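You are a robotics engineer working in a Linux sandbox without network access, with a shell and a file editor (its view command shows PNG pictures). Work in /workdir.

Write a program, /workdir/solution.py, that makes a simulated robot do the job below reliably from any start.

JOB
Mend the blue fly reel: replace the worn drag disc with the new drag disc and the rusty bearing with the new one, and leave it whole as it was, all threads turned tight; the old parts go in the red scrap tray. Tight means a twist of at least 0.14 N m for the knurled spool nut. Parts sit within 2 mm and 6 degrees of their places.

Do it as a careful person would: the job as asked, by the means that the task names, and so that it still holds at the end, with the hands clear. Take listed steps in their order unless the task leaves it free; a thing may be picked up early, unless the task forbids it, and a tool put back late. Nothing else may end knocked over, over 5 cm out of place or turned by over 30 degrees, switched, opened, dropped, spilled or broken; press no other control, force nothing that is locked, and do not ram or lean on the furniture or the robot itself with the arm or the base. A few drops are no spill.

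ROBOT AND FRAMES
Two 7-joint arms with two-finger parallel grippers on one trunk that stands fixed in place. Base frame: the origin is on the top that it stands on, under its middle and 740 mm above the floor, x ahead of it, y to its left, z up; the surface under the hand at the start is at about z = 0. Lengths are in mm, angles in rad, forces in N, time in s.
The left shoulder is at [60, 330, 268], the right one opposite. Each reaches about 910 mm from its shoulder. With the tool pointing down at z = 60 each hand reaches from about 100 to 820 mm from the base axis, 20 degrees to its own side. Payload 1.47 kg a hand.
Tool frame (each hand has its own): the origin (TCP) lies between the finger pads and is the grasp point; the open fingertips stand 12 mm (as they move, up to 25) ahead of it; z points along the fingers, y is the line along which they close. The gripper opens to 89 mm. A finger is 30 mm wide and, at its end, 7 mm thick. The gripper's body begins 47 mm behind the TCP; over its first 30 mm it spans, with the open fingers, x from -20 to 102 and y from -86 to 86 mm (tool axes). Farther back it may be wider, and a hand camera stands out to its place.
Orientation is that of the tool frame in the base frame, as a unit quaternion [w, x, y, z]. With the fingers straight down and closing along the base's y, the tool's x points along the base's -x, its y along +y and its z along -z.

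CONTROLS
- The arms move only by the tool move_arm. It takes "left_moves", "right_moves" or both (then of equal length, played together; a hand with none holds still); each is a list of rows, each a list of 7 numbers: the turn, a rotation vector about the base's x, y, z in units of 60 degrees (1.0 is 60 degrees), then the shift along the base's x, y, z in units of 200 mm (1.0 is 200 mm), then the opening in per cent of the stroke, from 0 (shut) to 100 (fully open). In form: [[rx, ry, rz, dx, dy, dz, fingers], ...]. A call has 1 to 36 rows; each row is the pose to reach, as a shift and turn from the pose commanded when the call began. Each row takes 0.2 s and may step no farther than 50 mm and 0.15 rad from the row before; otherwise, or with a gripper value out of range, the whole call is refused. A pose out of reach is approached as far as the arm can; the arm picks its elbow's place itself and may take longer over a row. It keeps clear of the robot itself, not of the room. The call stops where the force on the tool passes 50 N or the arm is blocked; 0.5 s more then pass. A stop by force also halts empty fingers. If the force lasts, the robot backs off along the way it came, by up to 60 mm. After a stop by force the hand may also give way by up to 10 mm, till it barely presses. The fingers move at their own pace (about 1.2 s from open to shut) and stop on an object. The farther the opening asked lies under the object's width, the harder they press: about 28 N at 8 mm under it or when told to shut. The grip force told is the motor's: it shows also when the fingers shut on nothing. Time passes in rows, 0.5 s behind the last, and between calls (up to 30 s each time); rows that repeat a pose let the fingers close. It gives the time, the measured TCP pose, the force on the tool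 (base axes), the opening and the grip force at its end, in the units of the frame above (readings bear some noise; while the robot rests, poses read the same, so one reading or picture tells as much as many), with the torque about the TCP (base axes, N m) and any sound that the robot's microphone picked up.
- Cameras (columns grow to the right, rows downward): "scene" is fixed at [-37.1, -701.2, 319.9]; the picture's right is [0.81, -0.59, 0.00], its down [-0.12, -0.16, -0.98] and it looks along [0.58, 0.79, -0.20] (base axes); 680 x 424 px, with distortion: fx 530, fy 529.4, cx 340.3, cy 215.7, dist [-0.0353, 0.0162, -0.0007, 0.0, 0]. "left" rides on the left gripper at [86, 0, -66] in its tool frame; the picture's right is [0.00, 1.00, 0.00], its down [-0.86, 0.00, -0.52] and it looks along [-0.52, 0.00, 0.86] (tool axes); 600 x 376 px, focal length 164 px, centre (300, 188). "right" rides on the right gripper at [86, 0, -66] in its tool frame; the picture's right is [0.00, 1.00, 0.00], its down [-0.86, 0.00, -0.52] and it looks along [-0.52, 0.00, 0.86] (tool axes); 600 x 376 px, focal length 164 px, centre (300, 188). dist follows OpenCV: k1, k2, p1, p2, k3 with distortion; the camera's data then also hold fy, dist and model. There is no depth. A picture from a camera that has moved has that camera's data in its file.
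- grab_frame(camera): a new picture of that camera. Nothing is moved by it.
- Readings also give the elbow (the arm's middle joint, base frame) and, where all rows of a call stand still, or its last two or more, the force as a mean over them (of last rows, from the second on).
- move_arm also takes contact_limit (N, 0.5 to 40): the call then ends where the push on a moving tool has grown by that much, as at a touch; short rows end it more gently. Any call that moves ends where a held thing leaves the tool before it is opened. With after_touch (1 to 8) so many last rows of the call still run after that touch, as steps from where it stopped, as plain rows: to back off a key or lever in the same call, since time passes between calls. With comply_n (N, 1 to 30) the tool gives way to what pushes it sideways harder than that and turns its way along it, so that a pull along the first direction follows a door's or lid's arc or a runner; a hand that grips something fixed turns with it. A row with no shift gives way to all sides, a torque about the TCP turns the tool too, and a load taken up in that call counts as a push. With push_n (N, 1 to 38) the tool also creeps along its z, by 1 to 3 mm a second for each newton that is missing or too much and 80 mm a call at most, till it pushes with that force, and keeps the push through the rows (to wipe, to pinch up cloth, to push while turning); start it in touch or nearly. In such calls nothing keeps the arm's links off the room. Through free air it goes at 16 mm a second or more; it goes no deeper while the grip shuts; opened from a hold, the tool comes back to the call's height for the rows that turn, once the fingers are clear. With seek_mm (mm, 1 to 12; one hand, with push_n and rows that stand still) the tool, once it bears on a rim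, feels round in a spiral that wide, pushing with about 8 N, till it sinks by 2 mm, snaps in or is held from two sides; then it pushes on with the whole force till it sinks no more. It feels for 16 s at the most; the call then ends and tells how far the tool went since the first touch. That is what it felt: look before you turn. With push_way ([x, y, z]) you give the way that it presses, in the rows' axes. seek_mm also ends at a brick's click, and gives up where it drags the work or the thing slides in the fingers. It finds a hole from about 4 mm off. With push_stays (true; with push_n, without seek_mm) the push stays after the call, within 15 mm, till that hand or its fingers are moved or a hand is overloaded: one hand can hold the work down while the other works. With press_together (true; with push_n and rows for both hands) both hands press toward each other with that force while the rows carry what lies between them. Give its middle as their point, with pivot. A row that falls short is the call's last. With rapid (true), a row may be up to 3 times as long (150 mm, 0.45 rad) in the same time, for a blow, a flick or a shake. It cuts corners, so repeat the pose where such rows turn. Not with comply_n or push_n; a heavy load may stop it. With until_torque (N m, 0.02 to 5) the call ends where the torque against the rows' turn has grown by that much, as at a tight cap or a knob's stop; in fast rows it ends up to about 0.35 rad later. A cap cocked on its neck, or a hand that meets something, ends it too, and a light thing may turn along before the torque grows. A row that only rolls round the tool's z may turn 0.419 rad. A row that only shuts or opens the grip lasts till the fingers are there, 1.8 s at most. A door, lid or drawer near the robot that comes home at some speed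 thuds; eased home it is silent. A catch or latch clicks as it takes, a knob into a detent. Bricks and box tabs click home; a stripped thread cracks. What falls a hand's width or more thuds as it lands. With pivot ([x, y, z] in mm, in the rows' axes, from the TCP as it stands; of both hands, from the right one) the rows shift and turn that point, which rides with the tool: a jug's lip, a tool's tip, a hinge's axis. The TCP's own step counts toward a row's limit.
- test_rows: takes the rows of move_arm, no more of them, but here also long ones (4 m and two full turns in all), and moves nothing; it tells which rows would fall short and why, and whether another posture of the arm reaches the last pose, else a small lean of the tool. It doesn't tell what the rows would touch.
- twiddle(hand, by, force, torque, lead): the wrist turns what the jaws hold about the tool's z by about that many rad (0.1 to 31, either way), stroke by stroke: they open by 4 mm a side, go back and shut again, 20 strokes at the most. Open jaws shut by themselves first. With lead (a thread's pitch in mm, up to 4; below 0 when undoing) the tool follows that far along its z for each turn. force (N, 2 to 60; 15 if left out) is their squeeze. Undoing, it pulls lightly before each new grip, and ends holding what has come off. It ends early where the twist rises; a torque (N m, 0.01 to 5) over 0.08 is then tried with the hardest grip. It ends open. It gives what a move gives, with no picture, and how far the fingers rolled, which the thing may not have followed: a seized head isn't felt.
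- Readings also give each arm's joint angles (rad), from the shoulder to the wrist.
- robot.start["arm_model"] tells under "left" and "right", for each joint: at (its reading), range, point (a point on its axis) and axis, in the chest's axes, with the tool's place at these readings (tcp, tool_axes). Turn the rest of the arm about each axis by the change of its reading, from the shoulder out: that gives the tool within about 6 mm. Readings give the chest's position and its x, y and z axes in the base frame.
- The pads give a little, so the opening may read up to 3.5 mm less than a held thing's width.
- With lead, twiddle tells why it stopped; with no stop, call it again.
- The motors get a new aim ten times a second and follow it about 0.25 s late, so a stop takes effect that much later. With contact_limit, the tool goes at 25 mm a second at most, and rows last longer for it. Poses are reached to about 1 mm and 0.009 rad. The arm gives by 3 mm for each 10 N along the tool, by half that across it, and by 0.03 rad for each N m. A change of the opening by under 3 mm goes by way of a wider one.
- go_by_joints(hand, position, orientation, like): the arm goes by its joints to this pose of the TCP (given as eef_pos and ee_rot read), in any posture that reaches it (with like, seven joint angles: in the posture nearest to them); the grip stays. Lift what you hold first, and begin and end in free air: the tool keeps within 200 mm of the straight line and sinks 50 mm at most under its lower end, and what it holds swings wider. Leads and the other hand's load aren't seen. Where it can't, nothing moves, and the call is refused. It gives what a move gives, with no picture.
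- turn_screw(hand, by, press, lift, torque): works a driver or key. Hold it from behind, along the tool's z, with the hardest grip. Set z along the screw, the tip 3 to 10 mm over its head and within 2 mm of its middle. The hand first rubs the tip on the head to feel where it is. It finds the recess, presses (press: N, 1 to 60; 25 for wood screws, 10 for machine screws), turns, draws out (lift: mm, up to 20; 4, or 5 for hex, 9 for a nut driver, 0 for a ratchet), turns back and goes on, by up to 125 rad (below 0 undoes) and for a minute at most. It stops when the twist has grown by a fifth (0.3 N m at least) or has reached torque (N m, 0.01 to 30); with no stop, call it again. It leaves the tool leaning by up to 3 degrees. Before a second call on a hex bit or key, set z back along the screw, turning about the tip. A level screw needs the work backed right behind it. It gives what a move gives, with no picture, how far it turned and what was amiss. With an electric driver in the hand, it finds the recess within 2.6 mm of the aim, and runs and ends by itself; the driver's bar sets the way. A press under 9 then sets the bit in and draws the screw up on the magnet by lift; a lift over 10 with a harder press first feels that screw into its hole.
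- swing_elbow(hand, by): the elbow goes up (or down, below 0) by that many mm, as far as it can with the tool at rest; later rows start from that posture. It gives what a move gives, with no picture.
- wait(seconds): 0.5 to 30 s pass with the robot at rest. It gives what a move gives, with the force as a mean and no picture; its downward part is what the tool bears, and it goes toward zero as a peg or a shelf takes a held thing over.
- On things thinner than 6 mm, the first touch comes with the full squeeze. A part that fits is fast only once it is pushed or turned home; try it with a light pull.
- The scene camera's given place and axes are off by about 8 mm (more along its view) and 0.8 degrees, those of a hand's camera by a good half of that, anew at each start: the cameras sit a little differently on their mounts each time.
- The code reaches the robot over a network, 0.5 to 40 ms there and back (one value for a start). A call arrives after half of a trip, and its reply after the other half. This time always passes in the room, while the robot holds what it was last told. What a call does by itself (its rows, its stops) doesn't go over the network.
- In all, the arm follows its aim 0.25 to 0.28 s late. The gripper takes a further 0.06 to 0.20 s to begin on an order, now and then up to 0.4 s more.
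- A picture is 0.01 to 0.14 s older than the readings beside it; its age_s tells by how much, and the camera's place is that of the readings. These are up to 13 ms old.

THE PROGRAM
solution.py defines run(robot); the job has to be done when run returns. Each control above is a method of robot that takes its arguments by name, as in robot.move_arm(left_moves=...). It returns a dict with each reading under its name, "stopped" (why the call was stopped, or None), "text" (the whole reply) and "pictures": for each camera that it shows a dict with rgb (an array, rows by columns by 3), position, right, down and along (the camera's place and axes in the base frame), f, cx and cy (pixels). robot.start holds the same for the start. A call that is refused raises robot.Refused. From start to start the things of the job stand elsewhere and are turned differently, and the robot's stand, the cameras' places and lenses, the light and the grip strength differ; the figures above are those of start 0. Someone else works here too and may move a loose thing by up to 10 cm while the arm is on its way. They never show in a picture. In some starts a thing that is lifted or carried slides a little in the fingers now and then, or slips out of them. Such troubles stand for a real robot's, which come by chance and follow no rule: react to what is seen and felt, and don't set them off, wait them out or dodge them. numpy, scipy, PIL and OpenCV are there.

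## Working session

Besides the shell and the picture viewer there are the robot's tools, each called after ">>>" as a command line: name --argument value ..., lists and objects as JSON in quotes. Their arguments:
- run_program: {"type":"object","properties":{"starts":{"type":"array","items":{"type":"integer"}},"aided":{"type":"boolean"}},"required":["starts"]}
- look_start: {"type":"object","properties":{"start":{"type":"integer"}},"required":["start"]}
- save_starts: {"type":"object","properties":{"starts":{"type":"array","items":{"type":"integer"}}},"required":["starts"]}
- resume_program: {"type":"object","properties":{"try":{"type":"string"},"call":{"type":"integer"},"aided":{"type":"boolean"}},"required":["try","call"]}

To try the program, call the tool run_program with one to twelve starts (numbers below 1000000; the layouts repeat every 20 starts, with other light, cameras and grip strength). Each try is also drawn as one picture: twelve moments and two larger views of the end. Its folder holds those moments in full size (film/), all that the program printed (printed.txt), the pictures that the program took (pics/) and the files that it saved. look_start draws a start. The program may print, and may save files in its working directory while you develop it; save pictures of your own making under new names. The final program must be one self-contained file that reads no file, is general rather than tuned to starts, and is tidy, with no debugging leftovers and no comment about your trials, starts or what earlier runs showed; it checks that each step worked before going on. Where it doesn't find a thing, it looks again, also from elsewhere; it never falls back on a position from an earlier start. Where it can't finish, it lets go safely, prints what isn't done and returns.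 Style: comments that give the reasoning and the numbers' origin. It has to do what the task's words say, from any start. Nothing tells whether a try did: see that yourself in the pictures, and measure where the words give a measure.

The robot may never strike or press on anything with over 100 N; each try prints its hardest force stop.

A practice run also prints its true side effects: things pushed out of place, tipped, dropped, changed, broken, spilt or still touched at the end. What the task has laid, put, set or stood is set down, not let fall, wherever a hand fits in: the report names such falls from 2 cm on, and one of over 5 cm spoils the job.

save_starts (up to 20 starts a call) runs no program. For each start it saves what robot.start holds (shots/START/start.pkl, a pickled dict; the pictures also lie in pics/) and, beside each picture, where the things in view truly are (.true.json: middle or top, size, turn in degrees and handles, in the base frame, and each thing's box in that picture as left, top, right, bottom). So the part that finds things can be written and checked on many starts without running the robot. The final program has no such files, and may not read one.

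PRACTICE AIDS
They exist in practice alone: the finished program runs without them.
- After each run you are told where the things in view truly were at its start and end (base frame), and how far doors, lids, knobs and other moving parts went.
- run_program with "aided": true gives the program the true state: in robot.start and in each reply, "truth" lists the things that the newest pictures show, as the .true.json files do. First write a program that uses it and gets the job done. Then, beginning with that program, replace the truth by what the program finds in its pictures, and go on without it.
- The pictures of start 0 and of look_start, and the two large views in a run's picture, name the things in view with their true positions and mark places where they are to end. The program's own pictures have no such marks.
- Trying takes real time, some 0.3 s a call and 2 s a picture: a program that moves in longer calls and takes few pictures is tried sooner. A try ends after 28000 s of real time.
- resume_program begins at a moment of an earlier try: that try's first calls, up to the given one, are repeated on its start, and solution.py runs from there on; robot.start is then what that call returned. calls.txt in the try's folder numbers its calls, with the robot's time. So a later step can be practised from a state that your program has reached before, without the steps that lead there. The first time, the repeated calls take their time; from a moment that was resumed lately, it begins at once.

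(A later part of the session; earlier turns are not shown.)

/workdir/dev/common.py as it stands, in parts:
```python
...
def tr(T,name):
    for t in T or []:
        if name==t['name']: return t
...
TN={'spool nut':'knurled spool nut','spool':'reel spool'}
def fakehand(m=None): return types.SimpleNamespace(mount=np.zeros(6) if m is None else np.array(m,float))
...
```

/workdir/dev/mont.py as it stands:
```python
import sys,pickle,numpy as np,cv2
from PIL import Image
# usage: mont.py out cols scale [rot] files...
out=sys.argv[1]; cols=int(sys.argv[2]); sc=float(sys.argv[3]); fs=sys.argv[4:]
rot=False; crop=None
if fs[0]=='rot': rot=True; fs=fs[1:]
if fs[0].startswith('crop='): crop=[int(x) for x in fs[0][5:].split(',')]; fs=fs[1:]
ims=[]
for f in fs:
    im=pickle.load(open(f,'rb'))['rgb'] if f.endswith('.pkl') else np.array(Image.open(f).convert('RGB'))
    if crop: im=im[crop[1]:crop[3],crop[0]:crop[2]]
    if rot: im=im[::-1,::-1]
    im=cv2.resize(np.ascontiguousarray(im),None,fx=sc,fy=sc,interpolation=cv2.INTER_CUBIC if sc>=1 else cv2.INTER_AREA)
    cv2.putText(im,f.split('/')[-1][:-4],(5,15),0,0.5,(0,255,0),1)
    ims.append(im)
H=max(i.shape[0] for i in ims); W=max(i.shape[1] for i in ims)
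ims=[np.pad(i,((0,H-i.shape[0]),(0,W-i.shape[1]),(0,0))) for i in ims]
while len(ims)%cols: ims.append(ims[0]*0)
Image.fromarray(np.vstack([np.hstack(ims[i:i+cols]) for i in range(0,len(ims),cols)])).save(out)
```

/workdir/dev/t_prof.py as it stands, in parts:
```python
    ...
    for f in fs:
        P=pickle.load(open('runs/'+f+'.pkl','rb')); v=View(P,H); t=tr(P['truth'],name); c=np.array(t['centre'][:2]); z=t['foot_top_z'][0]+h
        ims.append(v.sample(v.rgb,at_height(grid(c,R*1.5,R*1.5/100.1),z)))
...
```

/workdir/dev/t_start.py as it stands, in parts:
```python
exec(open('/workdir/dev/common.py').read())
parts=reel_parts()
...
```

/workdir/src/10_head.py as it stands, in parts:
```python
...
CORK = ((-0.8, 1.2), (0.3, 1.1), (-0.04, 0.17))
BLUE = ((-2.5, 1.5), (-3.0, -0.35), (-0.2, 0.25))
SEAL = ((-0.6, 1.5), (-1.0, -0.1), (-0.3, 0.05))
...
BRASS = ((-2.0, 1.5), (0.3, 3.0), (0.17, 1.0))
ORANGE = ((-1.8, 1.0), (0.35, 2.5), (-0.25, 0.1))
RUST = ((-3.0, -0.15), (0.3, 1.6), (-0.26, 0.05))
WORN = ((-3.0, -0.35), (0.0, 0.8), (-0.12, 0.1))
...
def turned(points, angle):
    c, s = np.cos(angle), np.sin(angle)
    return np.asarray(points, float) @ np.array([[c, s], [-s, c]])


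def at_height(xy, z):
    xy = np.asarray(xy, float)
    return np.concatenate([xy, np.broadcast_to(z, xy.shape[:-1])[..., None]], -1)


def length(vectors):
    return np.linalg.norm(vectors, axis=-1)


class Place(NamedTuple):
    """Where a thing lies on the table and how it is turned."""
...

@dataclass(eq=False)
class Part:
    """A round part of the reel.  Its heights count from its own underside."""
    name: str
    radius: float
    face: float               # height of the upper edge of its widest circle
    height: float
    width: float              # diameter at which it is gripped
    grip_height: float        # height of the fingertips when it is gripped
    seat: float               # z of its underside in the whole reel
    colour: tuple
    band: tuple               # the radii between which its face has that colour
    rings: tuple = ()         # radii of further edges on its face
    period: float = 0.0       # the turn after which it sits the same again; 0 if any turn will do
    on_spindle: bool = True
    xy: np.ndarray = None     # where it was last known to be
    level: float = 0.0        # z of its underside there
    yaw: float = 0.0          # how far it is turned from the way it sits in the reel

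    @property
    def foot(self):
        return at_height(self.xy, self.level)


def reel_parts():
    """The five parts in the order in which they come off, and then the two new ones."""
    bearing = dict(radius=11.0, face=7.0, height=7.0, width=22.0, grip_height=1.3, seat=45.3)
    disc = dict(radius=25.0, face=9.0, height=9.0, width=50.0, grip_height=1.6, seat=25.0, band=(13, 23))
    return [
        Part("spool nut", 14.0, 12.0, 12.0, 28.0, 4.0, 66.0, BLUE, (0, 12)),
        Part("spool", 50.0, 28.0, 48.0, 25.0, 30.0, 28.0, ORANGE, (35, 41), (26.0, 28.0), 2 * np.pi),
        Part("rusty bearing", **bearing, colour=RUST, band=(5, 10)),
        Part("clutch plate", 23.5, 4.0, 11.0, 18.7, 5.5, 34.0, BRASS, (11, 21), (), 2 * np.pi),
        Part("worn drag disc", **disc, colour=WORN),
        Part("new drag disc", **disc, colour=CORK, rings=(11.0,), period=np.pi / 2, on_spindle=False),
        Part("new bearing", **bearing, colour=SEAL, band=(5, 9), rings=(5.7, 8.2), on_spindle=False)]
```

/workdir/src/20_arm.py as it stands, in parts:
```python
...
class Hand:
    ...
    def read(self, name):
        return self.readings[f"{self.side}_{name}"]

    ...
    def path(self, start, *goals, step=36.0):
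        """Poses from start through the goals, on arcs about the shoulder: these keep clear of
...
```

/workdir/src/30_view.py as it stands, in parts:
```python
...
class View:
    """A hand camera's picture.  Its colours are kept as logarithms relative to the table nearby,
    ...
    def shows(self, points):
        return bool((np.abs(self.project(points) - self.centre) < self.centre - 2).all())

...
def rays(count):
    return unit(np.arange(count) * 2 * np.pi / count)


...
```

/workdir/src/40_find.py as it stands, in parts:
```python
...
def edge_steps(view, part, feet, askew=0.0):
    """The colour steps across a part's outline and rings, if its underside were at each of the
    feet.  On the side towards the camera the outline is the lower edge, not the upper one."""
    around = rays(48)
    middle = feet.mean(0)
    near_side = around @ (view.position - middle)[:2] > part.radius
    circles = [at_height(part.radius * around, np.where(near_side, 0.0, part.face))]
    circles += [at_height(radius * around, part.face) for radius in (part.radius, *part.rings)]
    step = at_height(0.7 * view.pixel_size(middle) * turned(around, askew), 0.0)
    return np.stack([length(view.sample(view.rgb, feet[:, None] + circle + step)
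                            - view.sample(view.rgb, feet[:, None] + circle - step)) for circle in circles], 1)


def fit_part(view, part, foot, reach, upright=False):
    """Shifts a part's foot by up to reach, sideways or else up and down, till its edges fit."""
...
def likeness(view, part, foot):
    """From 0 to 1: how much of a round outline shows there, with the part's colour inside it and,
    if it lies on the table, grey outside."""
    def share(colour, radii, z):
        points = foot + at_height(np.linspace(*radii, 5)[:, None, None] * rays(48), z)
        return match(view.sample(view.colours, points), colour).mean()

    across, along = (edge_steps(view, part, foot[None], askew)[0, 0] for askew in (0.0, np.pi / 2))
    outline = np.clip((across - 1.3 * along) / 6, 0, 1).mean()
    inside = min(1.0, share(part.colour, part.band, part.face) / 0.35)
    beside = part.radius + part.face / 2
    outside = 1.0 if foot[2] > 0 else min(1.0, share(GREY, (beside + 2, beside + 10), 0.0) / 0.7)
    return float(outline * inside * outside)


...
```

View /tmp/a.png

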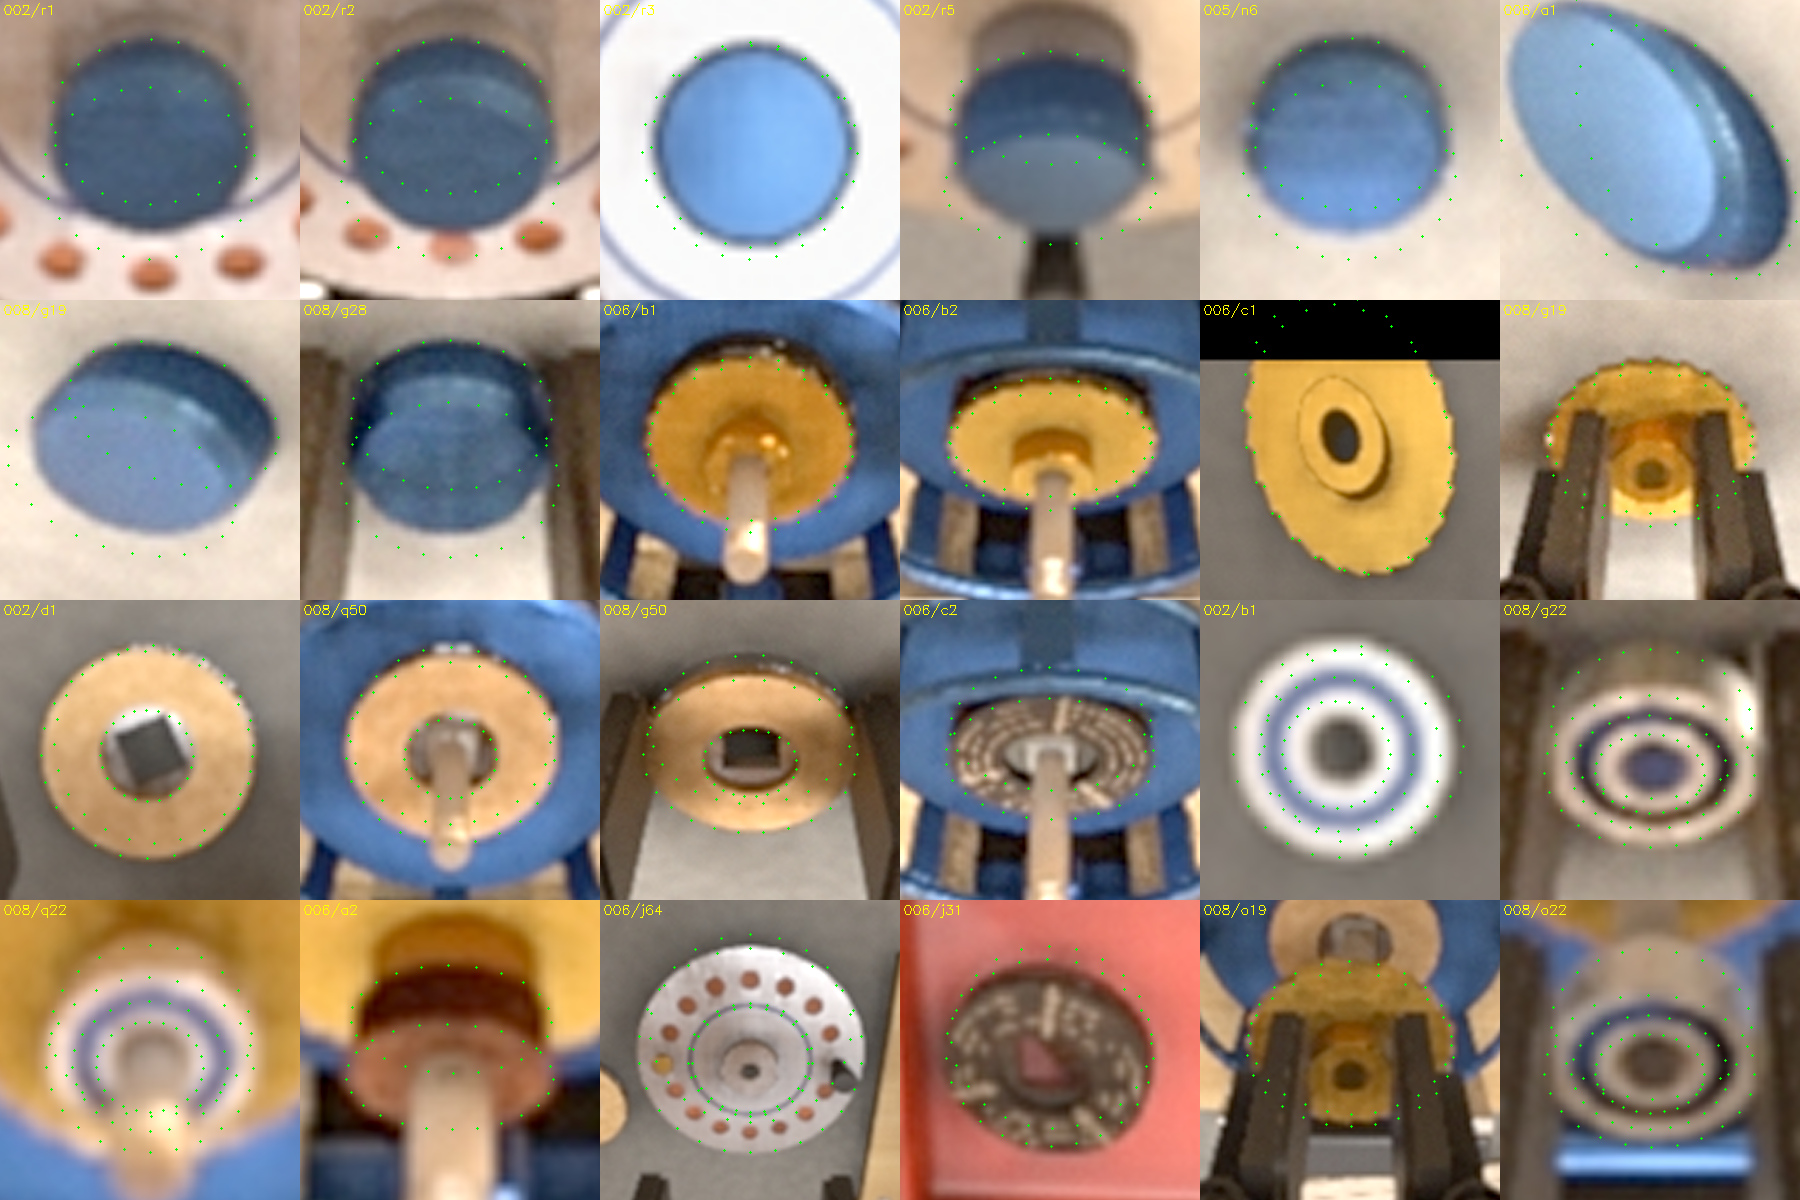

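```bash
cd /workdir; python - <<'E'
s=open('src/10_head.py').read()
i=s.index('@dataclass(eq=False)')
s=s[:i]+'''@dataclass(eq=False)
class Part:
    """A round part of the reel.  Its heights count from its own underside."""
    name: str
    outline: tuple            # radius and height of its outer edges, up to the edge of its face
    height: float
    width: float              # diameter at which it is gripped
    grip_height: float        # height of the fingertips when it is gripped
    seat: float               # z of its underside in the whole reel
    colour: tuple
    band: tuple               # the radii between which its face has that colour
    rings: tuple = ()         # radii of further edges on its face
    period: float = 0.0       # the turn after which it sits the same again; 0 if any turn will do
    on_spindle: bool = True
    xy: np.ndarray = None     # where it was last known to be
    level: float = 0.0        # z of its underside there
    yaw: float = 0.0          # how far it is turned from the way it sits in the reel

    def __post_init__(self):
        self.radius, self.face = np.max(self.outline, 0)

    @property
    def foot(self):
        return at_height(self.xy, self.level)


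def reel_parts():
    """The five parts in the order in which they come off, and then the two new ones."""
    bearing = dict(outline=((11, 0), (10.8, 6.6)), height=7.0, width=22.0, grip_height=1.3, seat=45.3)
    disc = dict(outline=((25, 0), (24.3, 8.5)), height=9.0, width=50.0, grip_height=1.6, seat=25.0, band=(13, 23))
    return [
        Part("spool nut", ((13.8, 0), (13.8, 8), (12, 12)), height=12.0, width=28.0, grip_height=3.0, seat=66.0,
             colour=BLUE, band=(0, 11)),
        Part("spool", ((43, 0), (49.5, 28)), height=48.0, width=25.0, grip_height=30.0, seat=28.0,
             colour=ORANGE, band=(36, 40), rings=(26.0, 28.0), period=2 * np.pi),
        Part("rusty bearing", **bearing, colour=RUST, band=(5, 10)),
        Part("clutch plate", ((23.5, 0), (23.5, 2.6)), height=11.0, width=18.7, grip_height=4.8, seat=34.0,
             colour=BRASS, band=(11, 21), period=2 * np.pi),
        Part("worn drag disc", **disc, colour=WORN),
        Part("new drag disc", **disc, colour=CORK, rings=(11.0,), period=np.pi / 2, on_spindle=False),
        Part("new bearing", **bearing, colour=SEAL, band=(5, 9), rings=(5.9, 8.4), on_spindle=False)]


'''
open('src/10_head.py','w').write(s)
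s=open('src/40_find.py').read()
a=s.index('    feet.  On the side'); b=s.index('    step = at_height(0.7')
s=s[:a]+'''    feet.  The outline is, on each side, the edge that the camera sees farthest out."""
    around, edges, middle = rays(48), np.array(part.outline), feet.mean(0)
    camera = view.position - middle
    outermost = edges[((edges[:, :1] - around @ camera[:2]) / (camera[2] - edges[:, 1:])).argmax(0)]
    circles = [at_height(outermost[:, :1] * around, outermost[:, 1])]
    circles += [at_height(radius * around, part.face) for radius in (edges[-1, 0], *part.rings)]
'''+s[b:]
s=s.replace('''    outline = np.clip((across - 1.3 * along) / 6, 0, 1).mean()
''','''    outline = np.clip((across - 1.2 * along) / 5, 0, 1).mean()
''')
open('src/40_find.py','w').write(s)
E
cat > dev/t_close.py <<'E'
exec(open('/workdir/dev/common.py').read())
parts=reel_parts(); h=fakehand([1.9,-2.4,-6.8,*np.radians([.42,-.46,-.39])])
from collections import defaultdict
R=defaultdict(list)
tray=Place(np.array([448.,300]),np.radians(-93))
for f in sorted(glob.glob('runs/00[2568]*/*.pkl')):
    if 'leaf' in f or 'l1' in f: continue
    P=pickle.load(open(f,'rb')); v=View(P,h); nm=os.path.basename(f)[:-4]
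    for part in parts:
        tt=tr(P['truth'],TN.get(part.name,part.name))
        if not tt: continue
        foot=np.array([*tt['centre'][:2],tt['foot_top_z'][0]]); d=(v.position-foot)
        if not v.shows(foot+at_height(part.radius*rays(8),part.face)) or length(d[:2])>1.1*d[2]: continue
        if any(length(np.subtract(t['centre'][:2],foot[:2]))<5 and t['foot_top_z'][1]>tt['foot_top_z'][1] for t in P['truth'] if 'centre' in t and 'tray' not in t['name']): continue
        held=abs(P['gap']-part.width)<1.5 and length(np.subtract(P['tcp'][:2],foot[:2]))<4
        if not held and P['gap']<60 and length(np.subtract(P['tcp'][:2],foot[:2]))<4 and nm[0] in 'oi': continue
        g=fit_part(v,part,foot+[1,1,0],5); u=d[:2]/length(d[:2]); e=(g-foot)[:2]
        R[part.name,'held' if held else 'spindle' if foot[2]>6 else 'table'].append(f"{nm}:{e@u:.1f},{e@turned(u,np.pi/2):.1f}/{likeness(v,part,g):.2f}")
for k in sorted(R): print(k,' '.join(R[k][:9]))
E
python dev/t_close.py
```

```text
Traceback (most recent call last):
  File "/workdir/dev/t_close.py", line 15, in <module>
    held=abs(P['gap']-part.width)<1.5 and length(np.subtract(P['tcp'][:2],foot[:2]))<4
             ~^^^^^^^
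KeyError: 'gap'
```

```bash
cd /workdir; sed -i "s/P=pickle.load(open(f,'rb')); v=View/P=pickle.load(open(f,'rb')); P.setdefault('gap',89); v=View/" dev/t_close.py; python dev/t_close.py
```

```text
('clutch plate', 'held') h45:1.4,-0.0/0.63 i45:2.3,0.2/0.56 g19:1.2,0.2/0.61 o19:0.8,-0.3/0.64 p19:3.6,-0.5/0.60
('clutch plate', 'spindle') b1:1.2,0.5/0.89 b3:0.3,-0.1/1.00 q19:3.5,0.8/0.91
('clutch plate', 'table') j45:-0.1,-0.7/1.00 q50:-1.0,0.7/0.98
('new bearing', 'held') g22:0.9,-0.3/0.49 o22:1.4,-0.2/0.26 p22:1.0,0.1/0.21
('new bearing', 'spindle') q22:1.2,-0.1/0.83
('new bearing', 'table') b1:0.5,0.6/0.98 r1:0.6,-0.9/0.87 r2:0.6,-0.8/0.90 r3:-0.7,-0.9/0.98 n4:0.1,-0.3/0.93 n5:-3.4,-0.7/1.00 s1:-0.0,-0.6/0.98 s2:-0.1,-0.6/0.95 s4:-0.4,-0.6/0.92
('new drag disc', 'held') g50:1.0,0.0/0.67 o50:1.3,-0.0/0.94 p50:1.7,-0.2/0.80
('new drag disc', 'spindle') q50:1.1,-0.2/0.96
('new drag disc', 'table') d1:-0.2,0.4/1.00 d2:0.6,0.3/1.00 r3:0.6,0.6/1.00 n5:0.2,0.1/1.00 j64:0.2,0.5/0.98
('rusty bearing', 'held') h52:1.3,-0.1/0.77 i52:1.6,-0.2/0.76
('rusty bearing', 'spindle') a1:1.1,0.3/0.78 a3:0.5,0.4/1.00 j64:0.7,-0.6/0.84
('rusty bearing', 'table') j52:0.3,0.5/1.00
('spool', 'held') h64:0.5,0.3/0.68 i64:0.4,0.0/0.63 g25:0.4,-0.3/0.63 o25:0.8,0.4/0.60 p25:0.4,0.1/0.56
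('spool', 'spindle') s1:0.5,-0.3/0.99 s2:0.2,-0.3/0.84 s4:0.7,-0.3/0.80 q25:0.8,0.4/0.82
('spool', 'table') a1:-0.5,0.4/0.72 a3:-0.8,0.3/0.93 b1:-0.8,0.7/0.73 b3:-0.5,0.0/0.87 c1:-0.8,0.2/0.74 c3:-0.5,0.3/0.93 d1:-0.3,0.3/0.71 d3:-0.6,0.4/0.86 i31:-0.2,0.5/0.86
('spool nut', 'held') n4:2.1,1.4/0.69 n5:1.4,-0.5/0.75 g28:2.7,0.5/0.60 o28:2.3,-0.6/0.78 p28:3.4,-0.3/0.82 q28:1.8,0.8/0.83 u:1.5,0.2/0.66
('spool nut', 'spindle') r1:1.9,0.1/0.94 r2:2.8,0.0/0.78 r3:0.5,0.1/1.00 t0:1.9,-0.2/0.86 t1:2.1,-0.5/0.73 t2:1.6,0.5/0.77
('spool nut', 'table') n6:1.8,0.4/1.00 s1:0.5,1.0/1.00 s2:0.8,0.7/0.98 s4:0.5,0.6/1.00 a1:0.8,0.7/1.00 a2:1.4,0.6/0.88 a3:0.3,0.2/1.00 b1:0.4,0.8/0.98 b2:1.8,1.0/0.92
('worn drag disc', 'held') h31:1.3,0.0/0.82 i31:-0.3,0.2/0.89
('worn drag disc', 'spindle') c1:0.4,-0.2/0.82 c3:0.6,-0.1/1.00
('worn drag disc', 'table') j31:-3.7,-1.2/0.82
```

```bash
cd /workdir; cat > /tmp/fk.py <<'E'
exec(open('/workdir/dev/common.py').read())
S=pickle.load(open('/workdir/shots/3/start.pkl','rb')); m=S['arm_model']['right']
def fk(q):
    p=np.array(m['tcp']); R=Rotation.from_matrix(np.array(m['tool_axes']).T); e=np.array(m['point'][3]); w=np.array(m['point'][5])
    for j in range(6,-1,-1):
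        r=Rotation.from_rotvec(np.array(m['axis'][j])*(q[j]-m['at'][j])); o=np.array(m['point'][j]); p=o+r.apply(p-o); R=r*R
        if j<3: e=o+r.apply(e-o)
        if j<5: w=o+r.apply(w-o)
    return p+[0,0,268],R,e+[0,0,268],w+[0,0,268]
a=np.array([0.703, -0.504, -0.257, 2.737, -0.157, 0.901, -0.997]); b=np.array([3.047, -1.031, -0.855, 3.014, 2.334, -1.117, -1.766])
for t in np.linspace(0,1,9):
    p,R,e,w=fk(a+t*(b-a)); print(np.round(p),np.round(R.apply([0,0,1]),2),np.round(e),np.round(w))
p,R,e,w=fk([3.046, -0.581, -0.838, 2.824, 2.553, -0.826, -1.986]); print(p,e,w)
E
python /tmp/fk.py; tail -8 runs/007_start3/calls.txt | cut -c1-200; python dev/mont.py /tmp/a.png 2 1 runs/007_start3/x*.pkl
```

```text
[ 330. -200.  150.] [-0. -0. -1.] [  -5. -403.  549.] [ 266. -241.  396.]
[306. -79. 185.] [ 0.03  0.37 -0.93] [  11. -437.  542.] [ 235. -209.  396.]
[270.   3. 230.] [ 0.01  0.65 -0.76] [  42. -466.  532.] [ 200. -184.  394.]
[233.  45. 261.] [-0.01  0.8  -0.6 ] [  86. -483.  522.] [ 164. -167.  390.]
[199.  56. 259.] [-0.01  0.85 -0.53] [ 138. -485.  510.] [ 126. -158.  384.]
[160.  39. 222.] [-0.01  0.81 -0.59] [ 192. -468.  496.] [  88. -155.  376.]
[113. -10. 166.] [-0.04  0.66 -0.75] [ 240. -432.  482.] [  51. -160.  367.]
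[ 71. -96. 117.] [-0.07  0.38 -0.92] [ 277. -379.  466.] [  15. -172.  357.]
[  57. -206.  100.] [ 0.  0. -1.] [ 296. -313.  448.] [ -17. -192.  346.]
[  12.13 -176.06  100.2 ] [ 194.6  -303.74  532.27] [ -57.69 -144.76  346.76]
110 77.7 s move_arm
111 78.7 s wait
112 82.8 s go_by_joints
113 82.8 s grab_frame
114 82.8 s test_rows
115 84.0 s go_by_joints
116 84.0 s grab_frame
117 84.0 s test_rows
```

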